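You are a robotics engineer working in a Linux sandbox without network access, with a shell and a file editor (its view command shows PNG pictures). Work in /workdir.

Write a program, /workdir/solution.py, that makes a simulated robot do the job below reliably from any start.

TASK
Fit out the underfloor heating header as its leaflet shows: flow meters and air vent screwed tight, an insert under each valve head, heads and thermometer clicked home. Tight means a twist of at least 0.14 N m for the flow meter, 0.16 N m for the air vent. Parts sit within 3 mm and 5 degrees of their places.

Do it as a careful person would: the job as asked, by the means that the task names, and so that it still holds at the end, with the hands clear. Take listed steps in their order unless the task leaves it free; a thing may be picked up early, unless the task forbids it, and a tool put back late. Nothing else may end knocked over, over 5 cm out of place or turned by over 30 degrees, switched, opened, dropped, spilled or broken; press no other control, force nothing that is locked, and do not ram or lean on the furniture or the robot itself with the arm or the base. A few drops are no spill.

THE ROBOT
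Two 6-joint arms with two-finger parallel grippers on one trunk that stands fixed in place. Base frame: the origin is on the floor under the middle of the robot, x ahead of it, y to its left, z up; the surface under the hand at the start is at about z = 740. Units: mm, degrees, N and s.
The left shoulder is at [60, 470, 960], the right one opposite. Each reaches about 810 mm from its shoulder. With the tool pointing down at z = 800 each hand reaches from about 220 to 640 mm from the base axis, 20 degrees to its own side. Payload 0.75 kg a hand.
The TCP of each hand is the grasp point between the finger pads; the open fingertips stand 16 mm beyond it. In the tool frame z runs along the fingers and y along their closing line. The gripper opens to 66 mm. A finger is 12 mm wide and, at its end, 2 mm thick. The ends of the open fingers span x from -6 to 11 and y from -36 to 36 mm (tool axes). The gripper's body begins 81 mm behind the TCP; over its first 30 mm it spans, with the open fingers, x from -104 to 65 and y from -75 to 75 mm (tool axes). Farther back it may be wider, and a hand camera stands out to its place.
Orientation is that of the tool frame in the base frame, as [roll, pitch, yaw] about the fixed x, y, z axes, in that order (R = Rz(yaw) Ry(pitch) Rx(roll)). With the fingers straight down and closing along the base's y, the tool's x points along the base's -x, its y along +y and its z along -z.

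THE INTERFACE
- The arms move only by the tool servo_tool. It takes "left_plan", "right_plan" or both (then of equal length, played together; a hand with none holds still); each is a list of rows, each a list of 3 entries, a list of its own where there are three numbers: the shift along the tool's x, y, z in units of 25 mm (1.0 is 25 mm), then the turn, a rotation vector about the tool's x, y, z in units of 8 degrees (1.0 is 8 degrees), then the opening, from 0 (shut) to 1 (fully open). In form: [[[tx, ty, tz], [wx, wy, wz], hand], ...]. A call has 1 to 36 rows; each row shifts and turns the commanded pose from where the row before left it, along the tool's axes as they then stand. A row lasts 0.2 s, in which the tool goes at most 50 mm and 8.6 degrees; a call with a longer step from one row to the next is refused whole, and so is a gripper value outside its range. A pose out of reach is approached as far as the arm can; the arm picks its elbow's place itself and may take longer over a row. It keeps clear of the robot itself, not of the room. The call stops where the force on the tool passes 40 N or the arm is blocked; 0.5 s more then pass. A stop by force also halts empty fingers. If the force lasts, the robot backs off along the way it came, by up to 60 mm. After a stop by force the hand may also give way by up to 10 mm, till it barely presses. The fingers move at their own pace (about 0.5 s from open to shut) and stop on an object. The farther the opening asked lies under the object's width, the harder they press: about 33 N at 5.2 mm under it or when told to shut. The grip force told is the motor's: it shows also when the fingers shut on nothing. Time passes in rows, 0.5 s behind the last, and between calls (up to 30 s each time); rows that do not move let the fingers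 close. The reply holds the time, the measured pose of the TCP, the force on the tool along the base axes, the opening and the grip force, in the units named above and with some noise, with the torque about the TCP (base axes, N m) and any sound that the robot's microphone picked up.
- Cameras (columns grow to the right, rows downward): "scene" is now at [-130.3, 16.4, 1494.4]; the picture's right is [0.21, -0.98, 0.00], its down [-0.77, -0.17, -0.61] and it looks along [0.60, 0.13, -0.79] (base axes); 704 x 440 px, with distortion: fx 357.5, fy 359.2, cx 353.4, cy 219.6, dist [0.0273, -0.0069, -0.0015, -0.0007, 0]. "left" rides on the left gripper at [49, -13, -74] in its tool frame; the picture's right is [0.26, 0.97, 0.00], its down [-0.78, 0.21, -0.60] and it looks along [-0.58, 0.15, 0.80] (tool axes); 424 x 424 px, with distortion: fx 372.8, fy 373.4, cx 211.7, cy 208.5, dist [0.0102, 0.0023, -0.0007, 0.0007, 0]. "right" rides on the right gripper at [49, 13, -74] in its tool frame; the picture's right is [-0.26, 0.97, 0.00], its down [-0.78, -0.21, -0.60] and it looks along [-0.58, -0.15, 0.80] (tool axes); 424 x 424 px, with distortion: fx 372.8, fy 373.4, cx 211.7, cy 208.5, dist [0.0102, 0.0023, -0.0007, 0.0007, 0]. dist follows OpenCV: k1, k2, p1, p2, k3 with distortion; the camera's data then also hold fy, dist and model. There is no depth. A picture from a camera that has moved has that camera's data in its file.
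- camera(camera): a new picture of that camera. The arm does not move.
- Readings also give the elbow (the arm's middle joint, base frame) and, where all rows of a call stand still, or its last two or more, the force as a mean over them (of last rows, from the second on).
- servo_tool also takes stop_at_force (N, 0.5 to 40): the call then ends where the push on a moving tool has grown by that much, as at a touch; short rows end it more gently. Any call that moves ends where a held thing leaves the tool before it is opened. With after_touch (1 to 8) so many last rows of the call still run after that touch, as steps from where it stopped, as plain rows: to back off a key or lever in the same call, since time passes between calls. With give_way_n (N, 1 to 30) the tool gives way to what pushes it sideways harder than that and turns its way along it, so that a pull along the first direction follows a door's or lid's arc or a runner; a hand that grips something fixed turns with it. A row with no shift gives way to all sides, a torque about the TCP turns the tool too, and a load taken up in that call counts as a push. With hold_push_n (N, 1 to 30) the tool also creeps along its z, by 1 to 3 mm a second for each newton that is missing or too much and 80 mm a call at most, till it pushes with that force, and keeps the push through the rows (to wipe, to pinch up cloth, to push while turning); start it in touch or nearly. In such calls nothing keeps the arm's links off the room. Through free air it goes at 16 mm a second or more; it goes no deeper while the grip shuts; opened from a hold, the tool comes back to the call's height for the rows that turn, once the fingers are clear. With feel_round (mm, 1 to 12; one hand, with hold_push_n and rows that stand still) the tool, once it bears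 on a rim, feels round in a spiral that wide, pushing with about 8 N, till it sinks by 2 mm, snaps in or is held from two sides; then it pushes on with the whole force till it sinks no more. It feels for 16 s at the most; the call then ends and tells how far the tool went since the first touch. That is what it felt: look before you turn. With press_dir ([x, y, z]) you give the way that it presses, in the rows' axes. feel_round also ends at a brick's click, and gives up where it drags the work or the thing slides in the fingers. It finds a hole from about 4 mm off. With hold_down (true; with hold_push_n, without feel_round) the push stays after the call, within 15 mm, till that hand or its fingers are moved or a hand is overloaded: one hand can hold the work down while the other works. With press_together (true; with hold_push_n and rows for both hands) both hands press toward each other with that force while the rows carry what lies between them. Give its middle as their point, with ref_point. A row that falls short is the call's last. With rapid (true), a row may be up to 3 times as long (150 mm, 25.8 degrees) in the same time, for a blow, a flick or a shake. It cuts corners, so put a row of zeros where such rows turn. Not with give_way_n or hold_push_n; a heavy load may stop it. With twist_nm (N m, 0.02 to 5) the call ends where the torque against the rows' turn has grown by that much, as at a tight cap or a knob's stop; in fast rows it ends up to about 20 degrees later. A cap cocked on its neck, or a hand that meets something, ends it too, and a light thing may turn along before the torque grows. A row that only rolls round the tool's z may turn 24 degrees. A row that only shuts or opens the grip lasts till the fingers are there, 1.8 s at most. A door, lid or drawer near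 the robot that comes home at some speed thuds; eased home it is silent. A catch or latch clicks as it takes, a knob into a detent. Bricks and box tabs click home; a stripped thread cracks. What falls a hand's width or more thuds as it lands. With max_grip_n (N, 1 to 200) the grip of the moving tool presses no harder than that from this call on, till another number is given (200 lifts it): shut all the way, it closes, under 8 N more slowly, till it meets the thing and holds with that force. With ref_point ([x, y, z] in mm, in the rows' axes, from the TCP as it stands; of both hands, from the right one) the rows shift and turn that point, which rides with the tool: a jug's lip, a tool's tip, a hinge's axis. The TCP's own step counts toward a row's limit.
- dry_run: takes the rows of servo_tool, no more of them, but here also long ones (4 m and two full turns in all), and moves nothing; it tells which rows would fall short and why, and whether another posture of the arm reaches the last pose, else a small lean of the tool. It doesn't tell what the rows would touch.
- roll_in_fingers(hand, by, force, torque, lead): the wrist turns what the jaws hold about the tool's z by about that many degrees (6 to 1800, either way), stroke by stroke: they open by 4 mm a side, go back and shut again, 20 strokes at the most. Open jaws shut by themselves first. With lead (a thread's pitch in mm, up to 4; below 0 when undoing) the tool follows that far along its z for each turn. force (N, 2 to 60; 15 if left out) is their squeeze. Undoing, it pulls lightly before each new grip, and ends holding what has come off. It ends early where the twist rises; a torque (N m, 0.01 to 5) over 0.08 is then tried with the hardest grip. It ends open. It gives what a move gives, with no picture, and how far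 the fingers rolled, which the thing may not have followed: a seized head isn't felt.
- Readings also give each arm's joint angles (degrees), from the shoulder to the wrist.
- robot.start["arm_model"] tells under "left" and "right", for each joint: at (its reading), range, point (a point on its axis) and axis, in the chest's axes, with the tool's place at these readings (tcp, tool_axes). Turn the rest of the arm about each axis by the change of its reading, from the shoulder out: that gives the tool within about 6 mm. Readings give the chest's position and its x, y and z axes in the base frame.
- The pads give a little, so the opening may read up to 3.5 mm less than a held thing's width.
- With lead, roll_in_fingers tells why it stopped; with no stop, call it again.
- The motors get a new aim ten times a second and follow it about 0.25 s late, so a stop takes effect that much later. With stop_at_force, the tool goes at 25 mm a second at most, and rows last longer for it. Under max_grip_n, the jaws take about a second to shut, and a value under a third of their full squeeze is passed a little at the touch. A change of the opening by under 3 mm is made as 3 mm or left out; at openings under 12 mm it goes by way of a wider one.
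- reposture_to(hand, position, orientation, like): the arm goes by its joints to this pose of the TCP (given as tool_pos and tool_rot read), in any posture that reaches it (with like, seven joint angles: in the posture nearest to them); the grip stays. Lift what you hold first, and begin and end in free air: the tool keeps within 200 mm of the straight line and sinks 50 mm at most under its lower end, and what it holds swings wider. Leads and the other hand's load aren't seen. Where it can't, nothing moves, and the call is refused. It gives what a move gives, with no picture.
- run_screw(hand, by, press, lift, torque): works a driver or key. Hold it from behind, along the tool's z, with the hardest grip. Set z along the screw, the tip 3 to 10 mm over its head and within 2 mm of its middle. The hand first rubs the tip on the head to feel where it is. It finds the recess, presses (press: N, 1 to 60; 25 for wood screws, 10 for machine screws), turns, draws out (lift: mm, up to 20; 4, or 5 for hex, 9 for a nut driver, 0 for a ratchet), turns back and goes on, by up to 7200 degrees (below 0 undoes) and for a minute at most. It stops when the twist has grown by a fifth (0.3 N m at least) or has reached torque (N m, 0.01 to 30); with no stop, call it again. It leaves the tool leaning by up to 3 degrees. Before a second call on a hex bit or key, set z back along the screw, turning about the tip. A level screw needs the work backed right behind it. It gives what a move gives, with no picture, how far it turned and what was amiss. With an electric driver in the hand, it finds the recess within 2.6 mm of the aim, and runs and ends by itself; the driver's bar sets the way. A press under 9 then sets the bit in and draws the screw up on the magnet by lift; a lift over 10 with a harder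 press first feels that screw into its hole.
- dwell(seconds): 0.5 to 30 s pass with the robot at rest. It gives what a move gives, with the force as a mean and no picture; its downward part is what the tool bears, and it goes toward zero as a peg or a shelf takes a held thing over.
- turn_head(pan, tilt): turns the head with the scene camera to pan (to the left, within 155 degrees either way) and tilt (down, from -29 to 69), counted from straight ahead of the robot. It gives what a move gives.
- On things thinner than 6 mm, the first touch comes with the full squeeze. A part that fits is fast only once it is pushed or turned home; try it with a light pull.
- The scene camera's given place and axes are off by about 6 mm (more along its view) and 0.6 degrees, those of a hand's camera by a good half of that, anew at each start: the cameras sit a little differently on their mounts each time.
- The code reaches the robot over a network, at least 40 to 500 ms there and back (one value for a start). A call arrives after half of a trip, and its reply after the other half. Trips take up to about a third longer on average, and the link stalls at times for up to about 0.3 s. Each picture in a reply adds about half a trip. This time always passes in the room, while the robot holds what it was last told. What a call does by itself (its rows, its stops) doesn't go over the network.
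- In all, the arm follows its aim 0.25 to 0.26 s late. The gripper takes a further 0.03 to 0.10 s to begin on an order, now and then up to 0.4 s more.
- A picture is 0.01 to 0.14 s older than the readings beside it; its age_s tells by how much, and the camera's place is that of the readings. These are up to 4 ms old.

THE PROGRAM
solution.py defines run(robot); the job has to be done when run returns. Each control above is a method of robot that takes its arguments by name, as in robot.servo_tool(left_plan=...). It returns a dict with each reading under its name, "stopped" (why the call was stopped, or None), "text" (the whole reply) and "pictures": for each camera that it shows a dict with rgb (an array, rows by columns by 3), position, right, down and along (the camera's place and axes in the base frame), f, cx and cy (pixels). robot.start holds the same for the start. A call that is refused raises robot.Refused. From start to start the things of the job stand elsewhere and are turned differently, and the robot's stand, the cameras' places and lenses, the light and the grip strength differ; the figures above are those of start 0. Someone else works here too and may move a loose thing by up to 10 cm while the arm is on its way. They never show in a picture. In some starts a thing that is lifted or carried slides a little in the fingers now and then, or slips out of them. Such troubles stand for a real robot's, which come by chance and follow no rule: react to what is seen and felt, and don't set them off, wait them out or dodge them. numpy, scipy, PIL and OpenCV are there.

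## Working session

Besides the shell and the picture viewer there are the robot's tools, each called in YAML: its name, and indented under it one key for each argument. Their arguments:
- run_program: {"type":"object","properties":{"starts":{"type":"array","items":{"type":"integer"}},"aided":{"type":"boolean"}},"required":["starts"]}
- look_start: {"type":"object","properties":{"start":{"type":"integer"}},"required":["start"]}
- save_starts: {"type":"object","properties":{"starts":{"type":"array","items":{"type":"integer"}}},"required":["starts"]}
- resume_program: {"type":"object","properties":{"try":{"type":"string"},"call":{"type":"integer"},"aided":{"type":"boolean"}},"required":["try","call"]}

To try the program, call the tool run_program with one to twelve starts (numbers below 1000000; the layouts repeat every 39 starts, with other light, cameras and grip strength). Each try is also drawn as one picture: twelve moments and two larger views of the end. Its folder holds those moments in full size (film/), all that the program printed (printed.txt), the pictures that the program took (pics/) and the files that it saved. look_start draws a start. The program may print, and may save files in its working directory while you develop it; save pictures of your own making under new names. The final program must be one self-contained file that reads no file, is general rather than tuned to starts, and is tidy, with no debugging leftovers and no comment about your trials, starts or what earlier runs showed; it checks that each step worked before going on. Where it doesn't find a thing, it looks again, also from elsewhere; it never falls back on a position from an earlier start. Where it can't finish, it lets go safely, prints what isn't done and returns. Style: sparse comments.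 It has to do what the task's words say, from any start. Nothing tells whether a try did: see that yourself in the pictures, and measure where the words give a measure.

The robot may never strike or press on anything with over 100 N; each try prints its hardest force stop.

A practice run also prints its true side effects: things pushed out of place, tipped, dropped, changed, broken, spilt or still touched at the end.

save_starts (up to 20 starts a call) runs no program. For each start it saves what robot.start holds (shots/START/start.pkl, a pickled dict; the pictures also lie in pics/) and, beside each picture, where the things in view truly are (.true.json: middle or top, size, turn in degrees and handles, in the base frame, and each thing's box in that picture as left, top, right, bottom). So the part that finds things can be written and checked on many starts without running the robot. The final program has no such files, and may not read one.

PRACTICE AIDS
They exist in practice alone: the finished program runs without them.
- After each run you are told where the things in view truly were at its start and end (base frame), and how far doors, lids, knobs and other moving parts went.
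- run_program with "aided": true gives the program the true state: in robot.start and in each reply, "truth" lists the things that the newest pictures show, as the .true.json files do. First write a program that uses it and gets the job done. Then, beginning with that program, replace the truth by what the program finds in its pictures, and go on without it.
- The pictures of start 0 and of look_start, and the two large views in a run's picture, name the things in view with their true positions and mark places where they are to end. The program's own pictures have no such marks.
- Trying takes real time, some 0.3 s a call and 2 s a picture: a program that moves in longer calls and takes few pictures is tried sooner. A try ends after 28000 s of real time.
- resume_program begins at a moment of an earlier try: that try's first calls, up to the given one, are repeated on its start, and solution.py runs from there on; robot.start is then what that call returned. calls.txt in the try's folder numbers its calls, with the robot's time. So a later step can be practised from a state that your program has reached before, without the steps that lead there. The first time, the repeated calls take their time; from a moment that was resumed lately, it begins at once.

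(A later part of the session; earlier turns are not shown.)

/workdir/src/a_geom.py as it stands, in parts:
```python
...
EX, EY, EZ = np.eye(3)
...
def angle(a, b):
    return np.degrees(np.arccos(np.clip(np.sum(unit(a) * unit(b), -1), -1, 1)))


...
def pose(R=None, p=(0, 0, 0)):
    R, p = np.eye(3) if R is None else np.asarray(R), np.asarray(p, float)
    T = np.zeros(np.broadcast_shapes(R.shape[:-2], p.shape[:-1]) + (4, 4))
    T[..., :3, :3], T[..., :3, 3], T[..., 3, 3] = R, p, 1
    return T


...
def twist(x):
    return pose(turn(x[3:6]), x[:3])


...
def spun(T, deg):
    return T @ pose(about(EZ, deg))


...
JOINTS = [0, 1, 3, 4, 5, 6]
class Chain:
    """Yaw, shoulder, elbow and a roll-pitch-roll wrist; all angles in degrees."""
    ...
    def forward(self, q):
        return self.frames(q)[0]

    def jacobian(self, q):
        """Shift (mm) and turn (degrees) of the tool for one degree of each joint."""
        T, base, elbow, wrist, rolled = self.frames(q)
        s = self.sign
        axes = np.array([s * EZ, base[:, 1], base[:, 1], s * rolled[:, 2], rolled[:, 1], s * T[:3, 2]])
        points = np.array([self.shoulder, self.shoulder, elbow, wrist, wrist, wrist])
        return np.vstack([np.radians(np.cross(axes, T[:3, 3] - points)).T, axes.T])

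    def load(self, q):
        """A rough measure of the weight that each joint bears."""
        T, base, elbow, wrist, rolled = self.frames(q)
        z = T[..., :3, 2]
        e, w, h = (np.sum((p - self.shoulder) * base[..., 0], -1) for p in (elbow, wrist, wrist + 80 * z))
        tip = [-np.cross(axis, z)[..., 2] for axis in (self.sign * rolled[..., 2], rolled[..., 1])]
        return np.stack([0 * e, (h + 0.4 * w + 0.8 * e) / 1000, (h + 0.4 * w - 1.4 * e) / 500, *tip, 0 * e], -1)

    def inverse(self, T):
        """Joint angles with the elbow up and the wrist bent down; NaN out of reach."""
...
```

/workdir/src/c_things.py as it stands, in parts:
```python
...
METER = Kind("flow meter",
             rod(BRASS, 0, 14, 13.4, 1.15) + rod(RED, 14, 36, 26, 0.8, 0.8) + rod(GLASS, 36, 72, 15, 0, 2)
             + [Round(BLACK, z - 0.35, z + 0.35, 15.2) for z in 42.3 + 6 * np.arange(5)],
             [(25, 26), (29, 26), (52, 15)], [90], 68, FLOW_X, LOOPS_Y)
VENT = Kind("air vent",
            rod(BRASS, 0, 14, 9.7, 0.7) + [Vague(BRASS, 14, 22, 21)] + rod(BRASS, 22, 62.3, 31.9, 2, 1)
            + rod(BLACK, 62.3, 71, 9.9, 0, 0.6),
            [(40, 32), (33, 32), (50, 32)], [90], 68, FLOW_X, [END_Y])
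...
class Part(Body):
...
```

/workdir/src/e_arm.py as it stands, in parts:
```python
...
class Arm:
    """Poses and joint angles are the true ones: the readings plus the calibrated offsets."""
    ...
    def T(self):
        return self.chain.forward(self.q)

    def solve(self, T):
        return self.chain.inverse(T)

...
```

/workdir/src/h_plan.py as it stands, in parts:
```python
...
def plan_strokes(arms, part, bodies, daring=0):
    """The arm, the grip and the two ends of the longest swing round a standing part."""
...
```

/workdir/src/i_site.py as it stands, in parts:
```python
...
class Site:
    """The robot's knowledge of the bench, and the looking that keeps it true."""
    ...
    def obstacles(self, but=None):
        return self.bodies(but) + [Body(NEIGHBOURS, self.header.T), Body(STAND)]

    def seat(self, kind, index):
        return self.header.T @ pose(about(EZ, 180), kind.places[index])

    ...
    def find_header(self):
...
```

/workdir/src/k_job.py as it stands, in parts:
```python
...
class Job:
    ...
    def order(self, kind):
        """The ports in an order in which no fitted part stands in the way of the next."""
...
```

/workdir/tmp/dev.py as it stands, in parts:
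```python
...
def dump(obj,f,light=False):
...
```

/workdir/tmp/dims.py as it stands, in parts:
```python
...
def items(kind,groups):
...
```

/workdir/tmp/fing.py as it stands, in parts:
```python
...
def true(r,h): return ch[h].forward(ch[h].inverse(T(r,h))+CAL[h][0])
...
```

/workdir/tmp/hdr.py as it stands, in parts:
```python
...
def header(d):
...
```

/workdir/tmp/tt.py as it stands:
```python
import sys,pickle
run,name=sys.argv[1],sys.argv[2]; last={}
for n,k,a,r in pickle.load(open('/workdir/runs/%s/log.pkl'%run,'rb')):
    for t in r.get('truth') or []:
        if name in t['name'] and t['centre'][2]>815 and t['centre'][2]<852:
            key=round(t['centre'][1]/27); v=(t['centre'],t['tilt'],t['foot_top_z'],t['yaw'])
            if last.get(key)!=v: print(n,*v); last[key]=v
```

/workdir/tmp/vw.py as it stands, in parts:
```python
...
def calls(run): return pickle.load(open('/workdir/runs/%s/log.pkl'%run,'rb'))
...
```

```bash
cd /workdir && awk '$1>=856 && $1<=938' runs/024_start2/log.txt | cut -c1-130 | grep -v header | sed 's/\] \[[-0-9. ]*\] bias/] b/'; python3 tmp/tt.py 024_start2 insert | awk '$1>=856' | cut -d' ' -f1-5 | tr '\n' ';'
```

```text
856    nudged [0.3 -1.6 9.4 -0.2 -0.2 -0.1]
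857    nudged [-0.1 0.1 6.3 0.1 -0.3 -0.0]
858    nudged [0.2 0.4 1.5 0.5 -0.4 -0.4]
859      F 0.00 off [0.1 0.5 -2.1] b [0.0 0.0 0.0] [-10.3 13.9 4.0] 20.20
860      F 0.00 off [0.6 0.3 -2.9] b [0.0 -0.0 0.0] [-6.2 6.2 4.9] 20.20
861      F 0.00 off [0.9 0.3 -2.9] b [-0.1 -0.0 0.0] [-7.4 8.0 5.3] 20.20
862      F 2.50 off [1.4 -0.2 -3.8] b [-0.3 -0.0 0.0] [-7.5 8.3 6.1] 20.20
863      F 2.50 off [-0.5 0.1 -5.4] b [-0.7 -0.0 0.0] [4.2 -5.8 6.4] 19.80
864     in hand 0.57 slid [-0.7 -0.1 0.4 -0.2 -2.3 -0.0] slant 47.80 w 19.80
864    set [0.0 0.5 -5.0 -0.7 -2.4 0.1]
865      F 2.50 off [-0.4 0.1 -5.4] b [-0.7 -0.1 0.0] [1.1 -3.0 7.8] 19.80
866      F 5.00 off [-0.4 0.2 -5.8] b [-0.7 -0.1 0.0] [5.3 -6.6 9.3] 19.80
867      F 7.50 off [-0.9 0.6 -6.9] b [-0.7 -0.1 0.0] [0.1 2.3 10.5] 19.40
868      F 7.50 off [-1.3 0.7 -7.8] b [-0.5 -0.1 0.0] [2.5 0.3 11.8] 19.40
869      F 7.50 off [-0.3 0.8 -9.6] b [-0.1 -0.3 0.0] [-6.0 9.5 12.5] 19.10
870      F 7.50 off [-0.1 0.6 -9.7] b [-0.1 -0.4 0.0] [-11.6 14.9 14.7] 19.10
871      F 10.00 off [0.0 0.5 -9.8] b [-0.1 -0.5 0.0] [-9.2 11.0 17.0] 19.10
875    stands 0.42 [-1.1 0.4 11.4] tilt 5.56 spin -175.65
875 @ placed t 1882.40 cpu 93.81
875   press left slant 50.00
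878    stands 0.47 [-1.3 0.5 12.0] tilt 6.93 spin -175.71
883      F 0.00 off [0.5 1.1 18.5] b [0.0 -0.2 0.0] [2.2 -3.5 5.0] 10.10
884      F 0.00 off [0.0 1.8 13.0] b [-0.0 -0.5 0.0] [-4.6 4.7 4.3] 10.10
885      F 0.00 off [0.3 0.4 12.4] b [-0.0 -1.2 0.0] [-7.3 10.0 7.3] 10.10
886      F 0.00 off [0.6 -0.0 12.3] b [-0.0 -1.2 0.0] [-5.3 7.8 7.6] 10.10
887      F 2.50 off [0.9 -0.7 12.0] b [-0.1 -1.2 0.0] [-7.4 11.9 9.9] 10.40
888      F 5.00 off [1.1 -1.0 11.8] b [-0.2 -1.0 0.0] [1.1 0.2 10.8] 10.40
889      F 7.50 off [0.6 -0.8 11.2] b [-0.6 -0.8 0.0] [0.8 1.5 11.5] 10.40
890      F 7.50 off [0.2 -0.7 10.8] b [-0.6 -0.7 0.0] [-2.0 6.5 12.9] 10.40
891      F 10.00 off [0.5 -0.6 9.3] b [-0.6 -0.6 0.0] [3.2 -4.8 14.1] 10.40
892      F 10.00 off [0.7 -0.7 9.3] b [-0.6 -0.5 0.0] [4.0 -3.7 15.7] 10.40
893      F 12.50 off [0.7 -0.5 8.9] b [-0.7 -0.4 0.0] [4.1 -2.3 16.7] 10.40
894      F 15.00 off [0.6 -0.4 8.9] b [-0.8 -0.4 0.0] [3.9 -0.8 18.9] 10.40
895      F 17.50 off [0.5 -0.4 8.1] b [-0.9 -0.4 0.0] [5.4 -6.3 22.5] 10.40
896      F 17.50 off [0.4 -0.4 8.0] b [-0.9 -0.4 0.0] [6.5 -5.4 20.8] 10.40
897      F 20.00 off [0.4 -0.3 7.9] b [-0.9 -0.4 0.0] [1.3 2.4 21.9] 10.40
898      F 22.50 off [0.4 -0.2 7.8] b [-0.9 -0.4 0.0] [0.2 2.0 25.6] 10.40
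899      F 25.00 off [0.4 -0.3 7.7] b [-0.9 -0.4 0.0] [4.6 -1.0 27.6] 10.40
900      F 27.50 off [0.4 -0.1 7.5] b [-0.9 -0.4 0.0] [4.7 -2.2 27.9] 10.10
906    stands 0.45 [-0.9 0.1 7.4] tilt 6.72 spin -175.92
906   press left slant 26.00
909    stands 0.39 [-0.6 -0.0 6.7] tilt 3.01 spin -176.15
914      F 0.00 off [-0.7 -0.1 11.5] b [-0.3 -0.7 0.0] [1.8 -0.7 5.2] 10.10
915      F 0.00 off [-0.8 -1.1 8.4] b [-0.2 -0.7 0.0] [4.7 -5.1 4.7] 10.10
916      F 0.00 off [-1.1 -0.7 6.8] b [-0.0 -0.4 0.0] [1.1 -4.2 7.5] 10.10
917      F 0.00 off [-1.0 -0.8 6.7] b [0.3 -0.2 0.0] [-10.5 9.3 7.8] 10.10
918      F 2.50 off [-0.8 -0.9 6.8] b [0.5 -0.1 0.0] [-4.4 3.3 9.7] 10.10
919      F 5.00 off [-0.4 -1.0 6.9] b [0.7 0.1 0.0] [2.1 -4.4 12.8] 10.10
920      F 7.50 off [-0.3 -1.0 6.9] b [0.7 0.4 0.0] [-0.9 0.1 13.1] 10.10
921      F 10.00 off [-0.3 -0.8 6.8] b [0.7 0.6 0.0] [-0.5 -1.5 16.6] 10.10
922      F 12.50 off [-0.1 -0.8 6.4] b [0.7 0.8 0.0] [-3.0 2.9 16.4] 10.10
923      F 15.00 off [-0.4 -0.5 6.0] b [0.7 0.9 0.0] [-3.6 2.8 19.2] 10.10
924      F 17.50 off [-0.1 -0.4 5.5] b [0.7 0.9 0.0] [8.2 -9.8 20.7] 10.10
925      F 20.00 off [0.2 -0.2 4.2] b [0.7 0.9 0.0] [-0.1 1.6 22.2] 10.10
926      F 20.00 off [-0.2 0.2 4.1] b [0.7 0.9 0.0] [-6.7 8.9 19.6] 10.10
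927      F 22.50 off [-0.2 0.1 4.0] b [0.7 0.9 0.0] [-7.5 7.5 22.1] 10.10
928      F 25.00 off [-0.1 -0.0 3.4] b [0.7 0.9 0.0] [-5.8 7.6 22.7] 10.10
929      F 27.50 off [0.3 -0.3 2.5] b [0.7 0.9 0.0] [-11.9 15.3 24.3] 10.10
930 !! stopped in row 3 (left hand): the force on the tool passed its limit at 40 N (the readings are from after the stop); the co
930      F 27.50 off [0.8 -0.2 0.4] b [0.7 0.9 0.0] [2.8 -5.1 3.5] 10.10
931      F 30.00 off [-0.2 0.6 -0.1] b [0.6 0.9 0.0] [-0.7 2.6 21.2] 10.10
932      F 32.50 off [-0.1 0.5 -0.1] b [0.6 0.8 0.0] [8.0 -8.0 26.2] 10.10
938    stands 0.36 [-0.1 -0.0 0.5] tilt 2.92 spin -176.34
938 == valve head 0
938 @ begin t 1972.90 cpu 95.87
938  pick right [407.1 -123.2 758.2] slant 59 cost 1.82 0.30 open 14.00 True False
856 [515.0, 54.0, 850.0] 1;857 [515.0, 56.0, 847.0] 0;858 [515.0, 56.0, 842.0] 1;859 [515.0, 56.0, 838.0] 1;860 [515.0, 56.0, 838.0] 2;862 [516.0, 55.0, 837.0] 3;863 [514.0, 56.0, 835.0] 2;867 [513.0, 56.0, 835.0] 6;868 [513.0, 56.0, 834.0] 8;869 [513.0, 56.0, 834.0] 9;871 [513.0, 56.0, 834.0] 8;886 [513.0, 55.0, 834.0] 7;887 [513.0, 55.0, 834.0] 7;888 [513.0, 55.0, 833.0] 6;889 [513.0, 55.0, 833.0] 7;890 [513.0, 55.0, 832.0] 8;891 [513.0, 55.0, 831.0] 8;895 [513.0, 55.0, 830.0] 9;896 [513.0, 55.0, 830.0] 10;899 [513.0, 55.0, 830.0] 9;900 [513.0, 55.0, 830.0] 9;901 [513.0, 55.0, 829.0] 9;918 [513.0, 55.0, 829.0] 8;919 [513.0, 55.0, 829.0] 7;922 [514.0, 55.0, 829.0] 7;923 [513.0, 55.0, 829.0] 8;924 [514.0, 55.0, 828.0] 8;925 [514.0, 55.0, 827.0] 7;928 [514.0, 55.0, 826.0] 6;929 [514.0, 55.0, 825.0] 6;930 [514.0, 55.0, 823.0] 5;
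```

```bash
cd /workdir && cat tmp/t_plan.py tmp/lib.py | cut -c1-220; sed -n 124,180p src/a_geom.py; python3 - <<'E'
import pickle
for n,k,a,r in pickle.load(open('/workdir/runs/024_start2/log.pkl','rb')):
    if n in(96,930): print(r['text'].split('\n')[0][:600]); print([l for l in r['text'].split('\n') if 'stop' in l])
E
```

```text
exec(open('/workdir/tmp/lib.py').read())
class Rb:
    def __init__(s,k): s.start=pickle.load(open(f'shots/{k}/start.pkl','rb'))
def mksite(s):
    V,things,H,_,_=survey_data(s); P,blocks,M=gt(s); site=Site(Rb(s)); site.header.T=H; site.blocks=blocks; site.loose=[Part(k,T) for k,T in P]
    for a in site.arms: a.width=26
    return site
if __name__=='__main__':
  for s in map(int,sys.argv[1:]):
    site=mksite(s); print('start',s,site.header.T[:2,3])
    for kind in KINDS:
        n=len(kind.places); nat=site.arms[0 if kind in(METER,INSERT) else 1]; g=grips_of(kind); idx=list(range(n))[::-nat.side]
        first=next((i for i in idx if seat_costs(nat,kind,site.seat(kind,i),g.G[g.fit][::5],site.obstacles()).min()<3),idx[-1]); order=sorted(idx,key=lambda i:abs(i-first))
        for i in order:
            t=time.time(); seat=site.seat(kind,i); onward={a:onward_costs(a,kind,seat,site.obstacles()) for a in site.arms}; t1=time.time(); o=''
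            for rep in range(3):
                pick,direct=plan_pick([p for p in site.loose if p.kind is kind],onward,site.obstacles)
                if pick is None: o+=' NONE'; break
                o+=' | %s sl %d open %d cost %.1f (onward %.1f)'%(pick.arm.name,pick.slant,pick.opening-pick.width,pick.cost,pick.onward)
                if direct: break
                sp=site.spots(30.); sp=sp[(gaps(sp+10*EZ,[b for b in site.obstacles(pick.part) if b.pieces is not BENCH],60)>50)&(sp[:,0]>site.header.T[0,3]-205)&(np.abs(sp[:,1])<330)&(sp[:,0]<520)]; sp=sp[np.linspace(0,
                site.loose.remove(pick.part); sp=site.clear_spots(); site.loose.append(pick.part); pick.part.moves+=1; pick.arm.width=pick.width; T=plan_put(pick.arm,pick.part,inv(pick.T)@pick.part.T,sp,onward,site.obsta
                if T is None: o+=' NOPUT'; break
                pick.part.T=T; o+=' put %s tilt %d'%(pick.part.middle[:2].round(),angle(T[:3,2],EZ))
            part=pick.part if pick else [p for p in site.loose if p.kind is kind][0]; site.loose.remove(part); part.T=seat; 
            if kind in(METER,VENT):
                st=plan_strokes(site.arms,part,site.obstacles()); o+=' || strokes '+('NONE' if st is None else '%s %d sl %d'%(st[0].name,st[2][0]-st[2][1],angle(st[1][:3,2],-EZ)))
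            site.fitted[kind,i]=part
            print(' ',kind.name.split()[-1],i,'seat %.1f/%.1f'%tuple(c.min() for c in onward.values()),o,'  %.1f+%.1fs'%(t1-t,time.time()-t1),flush=True)
import glob,pickle,sys,time,json,os,warnings
def dbg(*a): pass
def snap(*a): pass
def dbg_set(o,**k): o.__dict__.update(k)
for _f in sorted(glob.glob('/workdir/src/*.py')): exec(compile(open(_f).read(),_f,'exec'))
np.set_printoptions(suppress=True,linewidth=220,precision=2)
def canvas(view,s=2,gamma=.75):
    return cv2.resize((255*np.clip(view.rgb/255,0,1)**gamma).astype(np.uint8),None,fx=s,fy=s,interpolation=cv2.INTER_CUBIC)
def dots(im,uv,s,col=(0,255,0)):
    col=np.broadcast_to(col,(len(uv),3))
    for p,c in zip(uv,col):
        x,y=((p+.5)*s-.5).round().astype(int)
        if 0<=x<im.shape[1]-1 and 0<=y<im.shape[0]-1: im[y:y+1+(s>2.5),x:x+1+(s>2.5)]=c
    return im
def sheet(ims,cols,f='/workdir/tmp/a.png'):
    H=max(i.shape[0] for i in ims);W=max(i.shape[1] for i in ims)
    ims=[cv2.copyMakeBorder(np.ascontiguousarray(i),0,H-i.shape[0],0,W-i.shape[1],0) for i in ims]
    while len(ims)%cols: ims.append(np.zeros((H,W,3),np.uint8))
    cv2.imwrite(f,np.vstack([np.hstack(ims[i:i+cols]) for i in range(0,len(ims),cols)])[...,::-1])
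def overlay(view,bodies,others=(),s=2,rot=True,text=''):
    im=canvas(view,s)
    for b in bodies:
        o=Outline(view,b,[x for x in list(bodies)+list(others) if x is not b],2.0); dots(im,o.uv,s,np.where(o.plain[:,None],(255,0,255),(0,255,0)))
    if rot and im.shape[0]==im.shape[1]: im=im[::-1,::-1].copy()
    cv2.putText(im,text,(3,16),0,.55,(255,255,0),1)
    return im
def mkview(d):
    v=View.__new__(View); v.__dict__.update(d); return v
def trace(log,name,start):
    """per servo call: commanded joints, measured joints, reply"""
    ch=Chain(start['arm_model'][name],start['chest position']); out=[]; C=None
    rd=lambda r:pose(Rotation.from_euler('xyz',r[name+'_tool_rot'],degrees=True).as_matrix(),r[name+'_tool_pos'])
    for i,(k,a,r) in enumerate(log):
        if k=='reposture_to' and a['hand']==name: C=pose(Rotation.from_euler('xyz',a['orientation'],degrees=True).as_matrix(),a['position'])
        elif k=='servo_tool' and name+'_plan' in a:
            for t,w,h in a[name+'_plan']: C=C@twist(np.r_[np.array(t)*25,np.array(w)*8])
        else: continue
        out.append((i,ch.inverse(C),ch.inverse(rd(r)),r,a))
    return ch,out
def survey_data(s,run='015'):
    x,guess,log,truth,start,cal,H=pickle.load(open(f'/workdir/runs/{run}_start{s}/log.pkl','rb'))
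    out=[]; things={}
    for tag,name,d,ang,w,tr in log:
        d=dict(d); d['rgb']=d['rgb'].astype(np.float32); v=mkview(d)
        for t in tr or []: things[tuple(t['centre'])]=t
        if tag!='scene':
            off,m=cal[name=='right']; T=Chain(start['arm_model'][name],start['chest position']).forward(ang+off); v=v.moved(T@m,[Body(fingers(w,-62,.5),T)])
        out.append((tag,v))
    return out,list(things.values()),H,start,cal
S12=[0,1,2,3,8,9,14,15,24,25,29,36]
def gt(s):
    res,blocks,M=pickle.load(open(f'/workdir/tmp/gt{s}.pkl','rb'))
    return [(KINDS[k],T) for k,T,t in res],[Body([box(WOOD,(-b/2,b/2),(-a/2,a/2),(0,h))],T) for (a,b,h),T in blocks],M
class Chain:
    """Yaw, shoulder, elbow and a roll-pitch-roll wrist; all angles in degrees."""

    def __init__(self, model, chest):
        at, point = np.array(model["at"])[JOINTS], np.array(model["point"])[JOINTS]
        self.limits = np.array(model["range"])[JOINTS]
        self.sign = np.sign(model["axis"][0][2])
        self.shoulder = point[1] + np.round(chest, -1)
        self.upper, self.fore = norm(point[2] - point[1]), norm(point[4] - point[2])
        self.hand = norm(model["tcp"] - point[4])
        upper = point[2] - point[1]
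        self.crook = np.degrees(np.arctan2(upper @ heading(self.sign * at[0]), upper[2])) - at[1]

    def frames(self, q):
        q = np.asarray(q, float)
        base = about(EZ, self.sign * q[..., 0])
        elbow = self.shoulder + self.upper * (base @ about(EY, q[..., 1] + self.crook))[..., 2]
        fore = base @ about(EY, q[..., 1] + q[..., 2])
        wrist = elbow + self.fore * fore[..., 2]
        rolled = fore @ about(EZ, self.sign * q[..., 3])
        R = rolled @ about(EY, q[..., 4]) @ about(EZ, self.sign * q[..., 5])
        return pose(R, wrist + self.hand * R[..., 2]), base, elbow, wrist, rolled

    def forward(self, q):
        return self.frames(q)[0]

    def jacobian(self, q):
        """Shift (mm) and turn (degrees) of the tool for one degree of each joint."""
        T, base, elbow, wrist, rolled = self.frames(q)
        s = self.sign
        axes = np.array([s * EZ, base[:, 1], base[:, 1], s * rolled[:, 2], rolled[:, 1], s * T[:3, 2]])
        points = np.array([self.shoulder, self.shoulder, elbow, wrist, wrist, wrist])
        return np.vstack([np.radians(np.cross(axes, T[:3, 3] - points)).T, axes.T])

    def load(self, q):
        """A rough measure of the weight that each joint bears."""
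        T, base, elbow, wrist, rolled = self.frames(q)
        z = T[..., :3, 2]
        e, w, h = (np.sum((p - self.shoulder) * base[..., 0], -1) for p in (elbow, wrist, wrist + 80 * z))
        tip = [-np.cross(axis, z)[..., 2] for axis in (self.sign * rolled[..., 2], rolled[..., 1])]
        return np.stack([0 * e, (h + 0.4 * w + 0.8 * e) / 1000, (h + 0.4 * w - 1.4 * e) / 500, *tip, 0 * e], -1)

    def inverse(self, T):
        """Joint angles with the elbow up and the wrist bent down; NaN out of reach."""
        R = T[..., :3, :3]
        w = T[..., :3, 3] - self.hand * R[..., 2] - self.shoulder
        d, a, b = norm(w, axis=-1), self.upper, self.fore
        with np.errstate(invalid="ignore"):
            bend = np.degrees(np.arccos((d * d - a * a - b * b) / (2 * a * b)))
            lift = np.degrees(np.arccos((d * d + a * a - b * b) / (2 * a * d)))
        slope = np.degrees(np.arccos(w[..., 2] / d)) - np.nan_to_num(lift)
        W = np.swapaxes(about(EZ, bearing(w)) @ about(EY, slope + np.nan_to_num(bend)), -1, -2) @ R
        roll = np.degrees(np.arctan2(W[..., 1, 2], W[..., 0, 2]))
        spin = np.degrees(np.arctan2(W[..., 2, 1], -W[..., 2, 0]))
        pitch = np.degrees(np.arccos(np.clip(W[..., 2, 2], -1, 1)))
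        s = self.sign
        return np.stack([s * bearing(w), slope - self.crook, bend + self.crook, s * roll, pitch, s * spin], -1)
t: 233.8
['stops so far: 1, the hardest at 40 N', 'stopped in row 5 (left hand): the force on the tool passed its limit at 40 N (the readings are from after the stop); the commanded pose is now the measured one']
t: 1962.5
['stops so far: 20, the hardest at 40 N', 'stopped in row 3 (left hand): the force on the tool passed its limit at 40 N (the readings are from after the stop); the commanded pose is now the measured one']
```

```bash
cd /workdir && export OMP_NUM_THREADS=1 OPENBLAS_NUM_THREADS=1 && cat > tmp/t_elb.py <<'E'
exec(open('/workdir/tmp/vw.py').read())
rows=[]
for run in ('024_start1','024_start2','023_start0'):
    L=calls(run); prev={}
    for n,k,a,r in L:
        for name in('left','right'):
            if k=='servo_tool' and name+'_plan' in a:
                q=np.array(r[name+'_joint angles'])[JOINTS]; p=prev.get(name,q); rows_=np.array([x[0]+x[1] for x in a[name+'_plan']])
                if np.abs(rows_).max()>.01: rows.append((min(q[2],p[2]),q[2],bool(r['stopped']),np.abs(q-p)[2],len(rows_),n,run))
                prev[name]=q
R=np.array([x[:5] for x in rows],float)
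for lo in range(15,75,5):
    m=(R[:,0]>=lo)&(R[:,0]<lo+5)&(R[:,3]>1); print(lo,m.sum(),int(R[m,2].sum()))
print([(int(x[1]),x[5]) for x in rows if x[2]])
import json
for s in range(39):
    st=pickle.load(open(f'/workdir/shots/{s}/start.pkl','rb'))
    f=glob.glob(f'/workdir/shots/{s}/pics/*scene*.true.json')[0]; T=json.load(open(f)); T=T if isinstance(T,list) else T['things']
    print(s,[t['centre'][:2] for t in T if 'header' in t['name']][:1],end='; ')
E
python3 tmp/t_elb.py
```

```text
15 0 0
20 0 0
25 2 0
30 9 0
35 59 10
40 135 13
45 21 0
50 29 0
55 48 0
60 79 0
65 56 0
70 36 0
[(63, 146), (46, 156), (43, 160), (57, 166), (65, 170), (43, 373), (64, 563), (65, 567), (70, 1237), (44, 96), (64, 108), (61, 112), (62, 122), (64, 126), (37, 136), (39, 158), (38, 164), (55, 241), (59, 269), (43, 289), (43, 301), (41, 307), (56, 329), (41, 351), (61, 443), (65, 465), (64, 471), (64, 499), (62, 930), (53, 1120)]
0 []; 1 []; 2 []; 3 []; 4 []; 5 []; 6 []; 7 []; 8 []; 9 []; 10 []; 11 []; 12 []; 13 []; 14 []; 15 []; 16 []; 17 []; 18 []; 19 []; 20 []; 21 []; 22 []; 23 []; 24 []; 25 []; 26 []; 27 []; 28 []; 29 []; 30 []; 31 []; 32 []; 33 []; 34 []; 35 []; 36 []; 37 []; 38 []; 
```

```bash
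cd /workdir && export OMP_NUM_THREADS=1 OPENBLAS_NUM_THREADS=1 && cat > tmp/t_sw.py <<'E'
exec(open('/workdir/tmp/lib.py').read())
class Rb:
    def __init__(s,k): s.start=pickle.load(open(f'/workdir/shots/{k}/start.pkl','rb'))
def header_of(s):
    T=json.load(open(glob.glob(f'/workdir/shots/{s}/pics/*scene*.true.json')[0])); T=T if isinstance(T,list) else T['things']
    return [t for t in T if t['size'][0]>160 and t['size'][1]>160 and t['centre'][2]<800 and 'leaf' not in t['name']]
if __name__=='__main__':
    print(Arm(Rb(0),'left').chain.crook)
    print(header_of(0))
    print([(s,[int(x) for x in t['centre'][:2]]) for s in range(39) for t in header_of(s)[:1]])
E
python3 tmp/t_sw.py
```

```text
11.222386476494062
[]
[]
```

```bash
cd /workdir && python3 - <<'E'
import json,glob
T=json.load(open(glob.glob('/workdir/shots/0/pics/*scene*.true.json')[0]))
print(str(T)[:900])
E
ls tmp/gt*.pkl | tr '\n' ' '; cat tmp/t_head*.py 2>/dev/null | head -20 | cut -c1-200
```

```text
{'time_s': 0.0, 'things': [{'name': 'valve insert', 'centre': [618.0, 460.0, 758.0], 'size': [22.0, 22.0, 36.0], 'yaw': -131.0, 'tilt': 0, 'foot_top_z': [740.0, 776.0], 'box': [257, 149, 265, 160]}, {'name': 'valve insert', 'centre': [414.0, 86.0, 758.0], 'size': [22.0, 22.0, 36.0], 'yaw': 119.0, 'tilt': 0, 'foot_top_z': [740.0, 776.0], 'box': [367, 222, 376, 234]}, {'name': 'valve insert', 'centre': [377.0, 31.0, 758.0], 'size': [22.0, 22.0, 36.0], 'yaw': -17.0, 'tilt': 0, 'foot_top_z': [740.0, 776.0], 'box': [386, 237, 395, 250]}, {'name': 'flow meter', 'centre': [363.0, 222.0, 753.0], 'size': [26.0, 26.0, 72.0], 'yaw': -13.0, 'tilt': 90, 'foot_top_z': [740.0, 766.0], 'box': [306, 224, 323, 248]}, {'name': 'valve head', 'centre': [462.0, -134.0, 760.0], 'size': [40.0, 40.0, 54.0], 'yaw': 82.0, 'tilt':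 89, 'foot_top_z': [740.0, 780.0], 'box': [446, 216, 471, 236]}, {'name': 'flow meter'
tmp/gt0.pkl tmp/gt1.pkl tmp/gt14.pkl tmp/gt15.pkl tmp/gt2.pkl tmp/gt24.pkl tmp/gt25.pkl tmp/gt29.pkl tmp/gt3.pkl tmp/gt36.pkl tmp/gt8.pkl tmp/gt9.pkl 
```

```bash
cd /workdir && export OMP_NUM_THREADS=1 OPENBLAS_NUM_THREADS=1 && cat > tmp/t_sw.py <<'E'
exec(open('/workdir/tmp/lib.py').read())
class Rb:
    def __init__(s,k): s.start=pickle.load(open(f'/workdir/shots/{k}/start.pkl','rb'))
H={}
for s in range(39):
    site=Site(Rb(s)); site.find_header(); H[s]=site.header.T
pickle.dump(H,open('/workdir/tmp/headers.pkl','wb'))
print([(s,int(T[0,3]),int(T[1,3])) for s,T in H.items()])
E
time python3 tmp/t_sw.py
```

```text
[(0, 503, 71), (1, 547, -18), (2, 565, -26), (3, 510, 22), (4, 517, 143), (5, 460, -77), (6, 510, 12), (7, 510, -78), (8, 508, -32), (9, 455, 65), (10, 514, -30), (11, 499, -84), (12, 526, -23), (13, 505, 17), (14, 508, 28), (15, 604, -31), (16, 506, 12), (17, 504, 28), (18, 498, 23), (19, 570, -28), (20, 556, 26), (21, 501, 71), (22, 506, -82), (23, 460, 76), (24, 606, -82), (25, 555, -24), (26, 505, 31), (27, 508, -87), (28, 458, -90), (29, 609, -37), (30, 557, 19), (31, 510, -31), (32, 561, 75), (33, 557, 21), (34, 493, 14), (35, 494, 24), (36, 512, 23), (37, 558, -25), (38, 508, -34)]
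real	0m22.433s
user	0m21.221s
sys	0m1.116s
```

```bash
cd /workdir && export OMP_NUM_THREADS=1 OPENBLAS_NUM_THREADS=1 && cat > tmp/t_sw2.py <<'E'
exec(open('/workdir/tmp/lib.py').read())
class Rb:
    def __init__(s,k): s.start=pickle.load(open(f'/workdir/shots/{k}/start.pkl','rb'))
H=pickle.load(open('/workdir/tmp/headers.pkl','rb'))
ease0=Arm.ease
for s in (0,5,7,8,3,1,20,32,15,24):
    job=Job(Rb(s)); site=job.site; site.header.T=H[s].copy(); site.header.T[2,3]=740; print(s,H[s][:2,3].round())
    for kind in (METER,VENT):
        for i in job.order(kind):
            part=Part(kind,site.seat(kind,i)); o=''
            for lim in (24,36,43,50):
                Arm.ease=lambda self,q,lim=lim: np.minimum(ease0(self,q),np.nan_to_num(q[...,2]-lim,nan=-99))
                try:
                    arm,G,ends=plan_strokes(site.arms,part,site.obstacles()); Q=arm.solve(spun(pose(None,part.foot),np.linspace(*ends,9))@G)
                    o+=' | %s sw%3d sl%d e%2d-%2d'%(arm.name[0],ends[0]-ends[1],angle(G[:3,2],-EZ),Q[:,2].min(),Q[:,2].max())
                except Trouble: o+=' | none              '
                Arm.ease=ease0
            site.fitted[kind,i]=part; print('  ',kind.name[-5:],i,o)
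E
time python3 tmp/t_sw2.py
```

```text
0 [504.  72.]
   meter 2  | l sw 84 sl42 e60-77 | l sw 84 sl42 e60-77 | l sw 84 sl42 e60-77 | l sw 84 sl42 e60-77
   meter 1  | l sw 84 sl39 e66-86 | l sw 84 sl39 e66-86 | l sw 84 sl39 e66-86 | l sw 84 sl39 e67-86
   meter 0  | l sw 84 sl37 e74-93 | l sw 84 sl37 e74-93 | l sw 84 sl37 e74-93 | l sw 84 sl37 e74-93
    vent 0  | r sw 84 sl42 e52-71 | r sw 84 sl42 e52-71 | r sw 84 sl42 e52-71 | r sw 84 sl45 e55-74
5 [460. -77.]
   meter 2  | r sw 84 sl37 e82-93 | r sw 84 sl37 e82-93 | r sw 84 sl37 e82-93 | r sw 84 sl37 e82-93
   meter 1  | l sw 84 sl42 e41-64 | l sw 84 sl45 e44-67 | l sw 84 sl49 e47-70 | l sw 80 sl49 e50-70
   meter 0  | l sw 84 sl42 e62-79 | l sw 84 sl42 e62-79 | l sw 84 sl42 e62-79 | l sw 84 sl42 e62-79
    vent 0  | r sw 84 sl37 e94-104 | r sw 84 sl37 e94-104 | r sw 84 sl37 e94-104 | r sw 84 sl37 e94-104
7 [510. -78.]
   meter 2  | r sw 84 sl39 e71-85 | r sw 84 sl39 e71-85 | r sw 84 sl39 e71-85 | r sw 84 sl39 e71-85
   meter 1  | l sw 68 sl51 e39-59 | l sw 68 sl51 e39-59 | l sw 60 sl51 e44-59 | l sw 48 sl51 e50-59
   meter 0  | l sw 84 sl42 e44-66 | l sw 84 sl42 e44-66 | l sw 84 sl45 e47-69 | l sw 80 sl45 e50-69
    vent 0  | r sw 84 sl39 e82-96 | r sw 84 sl39 e82-96 | r sw 84 sl39 e82-96 | r sw 84 sl39 e82-96
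8 [509. -32.]
   meter 2  | r sw 84 sl42 e62-79 | r sw 84 sl42 e62-79 | r sw 84 sl42 e62-79 | r sw 84 sl42 e62-79
   meter 1  | l sw 84 sl45 e43-67 | l sw 84 sl45 e43-67 | l sw 84 sl49 e46-70 | l sw 76 sl49 e51-70
   meter 0  | l sw 84 sl42 e57-77 | l sw 84 sl42 e58-77 | l sw 84 sl42 e60-77 | l sw 84 sl42 e60-77
    vent 0  | r sw 84 sl39 e75-89 | r sw 84 sl39 e75-89 | r sw 84 sl39 e75-89 | r sw 84 sl39 e75-89
3 [510.  22.]
   meter 2  | r sw 84 sl42 e42-64 | r sw 84 sl42 e42-64 | r sw 84 sl45 e45-68 | r sw 76 sl45 e50-68
   meter 1  | l sw 84 sl42 e58-77 | l sw 84 sl42 e58-77 | l sw 84 sl42 e60-77 | l sw 84 sl42 e60-77
   meter 0  | l sw 84 sl39 e64-85 | l sw 84 sl39 e64-85 | l sw 84 sl39 e64-85 | l sw 84 sl39 e66-85
    vent 0  | r sw 84 sl42 e65-81 | r sw 84 sl42 e65-81 | r sw 84 sl42 e65-81 | r sw 84 sl42 e65-81
1 [548. -19.]
   meter 2  | r sw 84 sl42 e41-64 | r sw 84 sl45 e44-67 | r sw 84 sl45 e44-67 | r sw 72 sl45 e51-67
   meter 1  | l sw 76 sl49 e39-62 | l sw 76 sl49 e39-62 | l sw 68 sl49 e45-62 | l sw 56 sl49 e51-62
   meter 0  | l sw 84 sl42 e50-70 | l sw 84 sl42 e50-70 | l sw 84 sl42 e50-70 | l sw 84 sl45 e53-73
    vent 0  | r sw 84 sl42 e62-79 | r sw 84 sl42 e62-79 | r sw 84 sl42 e62-79 | r sw 84 sl42 e62-79
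20 [556.  27.]
   meter 2  | l sw 68 sl51 e39-59 | l sw 68 sl51 e39-59 | r sw 60 sl51 e43-58 | l sw 48 sl51 e50-59
   meter 1  | l sw 84 sl42 e42-64 | l sw 84 sl42 e42-64 | l sw 84 sl45 e45-68 | l sw 76 sl45 e50-68
   meter 0  | l sw 84 sl42 e54-76 | l sw 84 sl42 e54-76 | l sw 84 sl42 e56-76 | l sw 84 sl42 e59-76
    vent 0  | r sw 84 sl42 e47-67 | r sw 84 sl42 e47-67 | r sw 84 sl45 e50-71 | r sw 84 sl45 e50-71
32 [561.  75.]
   meter 2  | l sw 84 sl49 e43-68 | l sw 84 sl49 e43-68 | l sw 84 sl49 e43-68 | l sw 72 sl49 e51-68
   meter 1  | l sw 84 sl42 e52-74 | l sw 84 sl42 e53-74 | l sw 84 sl42 e55-74 | l sw 84 sl42 e56-74
   meter 0  | l sw 84 sl42 e57-83 | l sw 84 sl42 e58-83 | l sw 84 sl42 e60-83 | l sw 84 sl42 e62-83
    vent 0  | r sw 80 sl51 e36-63 | r sw 80 sl51 e36-63 | r sw 68 sl51 e45-63 | r sw 56 sl51 e51-63
15 [604. -31.]
   meter 1  | r sw 36 sl58 e41-48 | r sw 36 sl58 e41-48 | r sw 24 sl58 e43-46 | r sw 20 sl58 e46-48
   meter 2  | r sw 64 sl51 e39-57 | r sw 64 sl51 e39-57 | r sw 56 sl51 e44-57 | r sw 44 sl51 e50-57
   meter 0  | l sw 60 sl51 e40-56 | l sw 60 sl51 e40-56 | l sw 56 sl51 e43-56 | l sw 40 sl51 e50-56
    vent 0  | r sw 84 sl42 e41-64 | r sw 84 sl45 e45-67 | r sw 84 sl49 e48-70 | r sw 80 sl49 e50-70
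24 [606. -82.]
   meter 0  | l sw 32 sl58 e42-47 | l sw 32 sl58 e42-47 | l sw 28 sl58 e43-47 | l sw 16 sl58 e46-47
   meter 1  | r sw 60 sl51 e39-55 | r sw 60 sl51 e39-55 | r sw 52 sl51 e44-55 | r sw 36 sl51 e50-55
   meter 2  | r sw 84 sl49 e40-66 | r sw 84 sl49 e40-66 | r sw 80 sl49 e43-66 | r sw 68 sl49 e50-66
    vent 0  | r sw 84 sl42 e54-73 | r sw 84 sl42 e54-73 | r sw 84 sl42 e54-73 | r sw 84 sl42 e54-73
real	0m31.032s
user	0m30.748s
sys	0m0.223s
```

```bash
cd /workdir && export OMP_NUM_THREADS=1 OPENBLAS_NUM_THREADS=1 && cat > tmp/t_art.py <<'E'
exec(open('/workdir/tmp/vw.py').read())
for run,s in (('024_start1',1),('024_start2',2)):
  st=pickle.load(open(f'/workdir/shots/{s}/start.pkl','rb')); L=calls(run)
  for name in('left','right'):
    ch=Chain(st['arm_model'][name],st['chest position']); TT=[]; prev=None
    for n,k,a,r in L:
        if name+'_joint angles' not in r: continue
        q=np.array(r[name+'_joint angles'])[JOINTS]
        if k=='servo_tool' and name+'_plan' in a:
            J=ch.jacobian(q).copy(); J[:3]=np.degrees(J[:3])/1000
            tau=J.T@np.r_[r[name+'_ft_force'],r[name+'_wrist_torque']]
            if r[name+'_grip_width']>30 : TT.append(np.abs(tau))
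            if r['stopped'] and 'row' in r['text']:
                T=ch.forward(prev); Q=[]
                for t,w,h in a[name+'_plan']: T=T@twist(np.r_[np.array(t)*25,np.array(w)*8]); Q.append(ch.inverse(T))
                Q=np.array(Q); k_=int(r['text'].split('stopped in row ')[1].split()[0])-1; k_=min(k_,len(Q)-1)
                print(n,name[0],'row',k_+1,'of',len(Q),'q',q[[1,2,3,4]].round(),'dq',(Q[k_]-Q[max(k_-1,0)]).round(1),'F',np.round(r[name+'_ft_force']),'w',r[name+'_grip_width'])
        prev=q
    print(run,name,np.percentile(TT,[50,90,99],axis=0).round(2).tolist())
E
python3 tmp/t_art.py
```

```text
373 l row 3 of 14 q [ 63.  44. -50.  39.] dq [-1.2 -2.   4.   2.4 -5.7 -5.1] F [-9. 15. -1.] w 24.7
563 l row 13 of 18 q [51. 64. 19. 23.] dq [-1.3  1.1 -2.3  5.1  4.6 -8.8] F [ 6. -3.  4.] w 24.3
567 l row 10 of 18 q [49. 65.  9. 19.] dq [ -1.5   2.8  -0.9  15.2   1.3 -19. ] F [-2.  1.  1.] w 12.2
024_start1 left [[1.93, 0.93, 2.89, 0.17, 3.21, 0.05], [3.59, 2.57, 4.41, 0.47, 4.35, 0.09], [4.24, 4.53, 5.67, 0.79, 5.14, 0.14]]
146 r row 12 of 18 q [ 50.  64. -15.  25.] dq [ 1.3  0.8 -1.5 -7.5  3.2 11.4] F [8. 8. 4.] w 24.7
156 r row 3 of 18 q [58. 46. 42. 50.] dq [ 1.  -2.4  4.7 -1.2 -5.6  4.3] F [-21.  -9.  -3.] w 24.7
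160 r row 18 of 18 q [ 59.  44. -42.  53.] dq [0. 0. 0. 0. 0. 0.] F [14. 18.  4.] w 24.3
166 r row 6 of 18 q [53. 58. 38. 36.] dq [ 1.2 -1.1  2.3 -5.  -4.1  8.6] F [-16.  -7.  -3.] w 24.3
170 r row 9 of 18 q [48. 66. 23. 22.] dq [  1.3  -0.2   0.4 -10.9  -1.   14.8] F [-11.  -6.  -4.] w 24.3
1237 r row 5 of 5 q [40. 71. 18. 55.] dq [0. 0. 0. 0. 0. 0.] F [-5. -4.  2.] w 19.8
024_start1 right [[0.99, 1.53, 2.93, 0.36, 1.85, 0.04], [3.28, 4.03, 5.05, 0.66, 4.26, 0.1], [4.2, 9.07, 6.81, 1.17, 5.14, 0.2]]
96 l row 5 of 6 q [64. 44. 44. 20.] dq [-0.   0.1 -0.   0.2 -0.1 -0.2] F [-2.  3. -2.] w 24.5
241 l row 6 of 15 q [ 56.  56. -47.  22.] dq [ -1.5  -0.8   1.6  10.7  -4.1 -14.1] F [-4. 10. -3.] w 24.5
269 l row 9 of 15 q [54. 60. -9. 13.] dq [ -1.5   3.   -1.7  17.7   2.5 -21.2] F [ 5. -4. -4.] w 24.8
289 l row 3 of 15 q [ 63.  44. -53.  40.] dq [-1.2 -2.3  4.6  1.2 -6.2 -3.9] F [-11.  17.  -1.] w 24.5
301 l row 3 of 15 q [ 62.  44. -54.  40.] dq [-1.2 -2.4  4.8  1.  -6.2 -3.5] F [-12.  20.  -1.] w 24.5
307 l row 15 of 15 q [64. 42. 48. 42.] dq [0. 0. 0. 0. 0. 0.] F [12. -7.  0.] w 24.5
329 l row 7 of 15 q [ 56.  56. -46.  21.] dq [ -1.5  -0.4   0.9  17.5  -2.7 -20.9] F [-5. 11. -2.] w 24.5
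351 l row 3 of 15 q [ 64.  41. -54.  41.] dq [-1.2 -2.3  4.7  1.2 -6.2 -3.7] F [-11.  20.   0.] w 24.5
443 l row 7 of 18 q [ 51.  61. -35.  29.] dq [ -1.3  -0.8   1.6   7.3  -3.3 -11.1] F [-6. 11. -3.] w 24.5
465 l row 10 of 18 q [ 49.  66. -20.  21.] dq [ -1.4   2.6  -1.   11.1   0.6 -15. ] F [-7.  8. -5.] w 24.5
471 l row 8 of 18 q [ 50.  64. -32.  25.] dq [ -1.3  -0.5   1.    9.4  -2.3 -13.2] F [-3.  7. -3.] w 24.5
499 l row 9 of 18 q [ 50.  64. -26.  23.] dq [ -1.3  -0.2   0.4  11.1  -0.9 -15. ] F [-7. 10. -4.] w 24.5
930 l row 3 of 3 q [ 46.  63. -24.  50.] dq [0. 0. 0. 0. 0. 0.] F [ 3. -5.  4.] w 10.1
024_start2 left [[1.77, 1.13, 3.42, 0.29, 2.72, 0.05], [3.93, 2.88, 5.17, 0.69, 4.77, 0.1], [4.69, 5.53, 6.43, 0.94, 5.22, 0.14]]
108 r row 9 of 18 q [50. 64. 23. 23.] dq [  1.4  -0.2   0.4 -13.1  -1.1  16.9] F [-9. -3. -4.] w 24.5
112 r row 8 of 18 q [51. 61. 37. 30.] dq [  1.4  -0.5   1.1 -10.7  -2.7  14.4] F [-11.  -3.  -3.] w 24.5
122 r row 8 of 18 q [52. 62. 34. 28.] dq [  1.4  -0.5   1.1 -10.7  -2.7  14.4] F [-8. -2. -0.] w 24.5
126 r row 10 of 18 q [49. 65. 18. 22.] dq [  1.4   2.5  -0.9 -13.5   1.   17.2] F [-2. -1. -1.] w 24.5
136 r row 18 of 18 q [ 63.  38. -43.  58.] dq [0. 0. 0. 0. 0. 0.] F [-18. -19.   1.] w 24.5
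158 r row 18 of 18 q [ 63.  39. -44.  57.] dq [0. 0. 0. 0. 0. 0.] F [-14. -15.   2.] w 24.5
164 r row 18 of 18 q [ 63.  38. -44.  58.] dq [ 0.  0.  0.  0. -0.  0.] F [-16. -18.   0.] w 24.5
024_start2 right [[0.93, 1.46, 3.31, 0.35, 1.71, 0.04], [3.39, 3.99, 5.32, 0.71, 4.58, 0.09], [4.57, 8.87, 6.38, 1.05, 5.47, 0.19]]
```

```bash
cd /workdir && awk '$1>=85 && $1<=100' runs/024_start2/log.txt | cut -c1-150 | grep -v header; awk '$1>=818 && $1<=826' runs/024_start2/log.txt | cut -c1-150; grep -h " over " runs/02[34]*/log.txt | awk '{print $3,$4,$5,$6}' | tr -d '[' | awk '{e=sqrt($2*$2+$3*$3); d=$4-$1; if (e>2.5||d>3.5||d<-3.5) printf "%s:(%s %s %s) ",$1,$2,$3,$4; n++} END {print n}'; python3 - <<'E'
import pickle,numpy as np
for n,k,a,r in pickle.load(open('/workdir/runs/024_start2/log.pkl','rb')):
    if 85<=n<=97 and k!='camera': print(n,k,len(a.get('left_plan',[])),r['left_joint angles'])
E
```

```text
85     in hand 0.82 slid [-0.0 -0.2 0.3 -0.5 -0.1 -0.0] slant 59.15 w 24.50
85   seat cost 2.35 0.05
85 @ held t 213.80 cpu 26.39
87     in hand 0.82 slid [-0.0 0.0 0.0 0.0 0.1 -0.0] slant 59.24 w 24.50
89     in hand 0.81 slid [0.0 -0.0 -0.0 -0.0 -0.0 -0.0] slant 59.20 w 24.50
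89    over 26 [2.0 -1.7 31.1 0.1 -0.4 -0.0]
91     in hand 0.76 slid [-0.0 -0.0 -0.0 -0.0 0.1 -0.0] slant 59.29 w 24.50
91    over 12 [-3.9 -1.7 2.2 -0.6 1.0 0.2]
92      F 0.00 off [2.8 -1.5 2.6] [0.1 0.4 0.1] bias [1.1 -1.0 0.0] [-19.1 13.6 6.9] 24.50
93      F 2.50 off [-1.2 0.3 -4.5] [-0.1 -0.0 0.2] bias [-0.1 -0.5 0.0] [23.1 -16.0 -11.6] 24.50
94     in hand 0.78 slid [0.0 0.0 -0.0 -0.0 -0.0 0.0] slant 59.27 w 24.50
94    set [-1.0 -0.6 -4.7 0.1 0.1 -0.3]
95      F 2.50 off [-0.2 -0.2 -9.6] [-0.3 -0.1 0.4] bias [0.2 -0.6 0.0] [-9.4 9.2 7.4] 24.50
96 !! stopped in row 5 (left hand): the force on the tool passed its limit at 40 N (the readings are from after the stop); the commanded pose is now t
96      F 2.50 off [-0.3 0.0 -9.6] [-0.6 -0.3 0.4] bias [0.2 -0.6 0.0] [-1.5 3.3 -1.8] 24.50
100    stands 0.68 [0.2 0.1 4.8] tilt 0.52 spin 111.47
100 @ placed t 238.80 cpu 27.18
100   strokes right 84.00 slant 46.00 30.61
818   at grip [0.1 0.7 -0.9 -0.1 -0.1 0.2]
820   shut 20.50 29.50
822     in hand 0.52 slid [-2.7 -0.4 -1.9 0.7 1.3 0.0] slant 51.23 w 20.50
822   seat cost 2.02 0.53
822 @ held t 1788.70 cpu 82.13
825     in hand 0.59 slid [-0.3 -0.2 0.1 0.5 -0.0 0.0] slant 51.20 w 20.50
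825 TROUBLE a straight move leaves the arm's reach
825 == valve insert 0
825 @ begin t 1797.90 cpu 82.37
26:(-1.4 2.5 20.5) 16:(-1.3 0.5 11.2) 12:(0.9 1.0 8.2) 26:(-2.5 3.3 23.4) 26:(-2.9 0.6 26.5) 26:(-2.6 2.1 24.5) 16:(1.0 -2.3 17.0) 26:(-5.1 -0.9 21.2) 26:(2.0 -1.7 31.1) 12:(-3.9 -1.7 2.2) 26:(-0.2 2.3 22.2) 26:(-1.5 1.2 22.0) 26:(-2.5 0.3 25.0) 26:(-1.2 -2.4 27.5) 50
86 servo_tool 26 [41.5, 58.1, 0.0, 45.1, 37.2, 22.8, -48.0]
88 servo_tool 8 [41.8, 59.8, 0.0, 44.8, 39.3, 21.2, -50.2]
90 servo_tool 8 [41.7, 61.5, 0.0, 46.4, 41.5, 19.7, -52.9]
92 servo_tool 12 [41.6, 63.3, 0.0, 43.3, 42.0, 19.8, -53.9]
93 servo_tool 4 [41.6, 62.9, 0.0, 45.5, 45.1, 19.0, -57.1]
95 servo_tool 8 [41.6, 63.8, 0.0, 44.4, 44.4, 19.4, -56.6]
96 servo_tool 6 [41.6, 63.8, 0.0, 44.2, 43.6, 19.7, -55.7]
97 servo_tool 2 [41.6, 63.8, 0.0, 44.3, 43.9, 19.7, -56.1]
```

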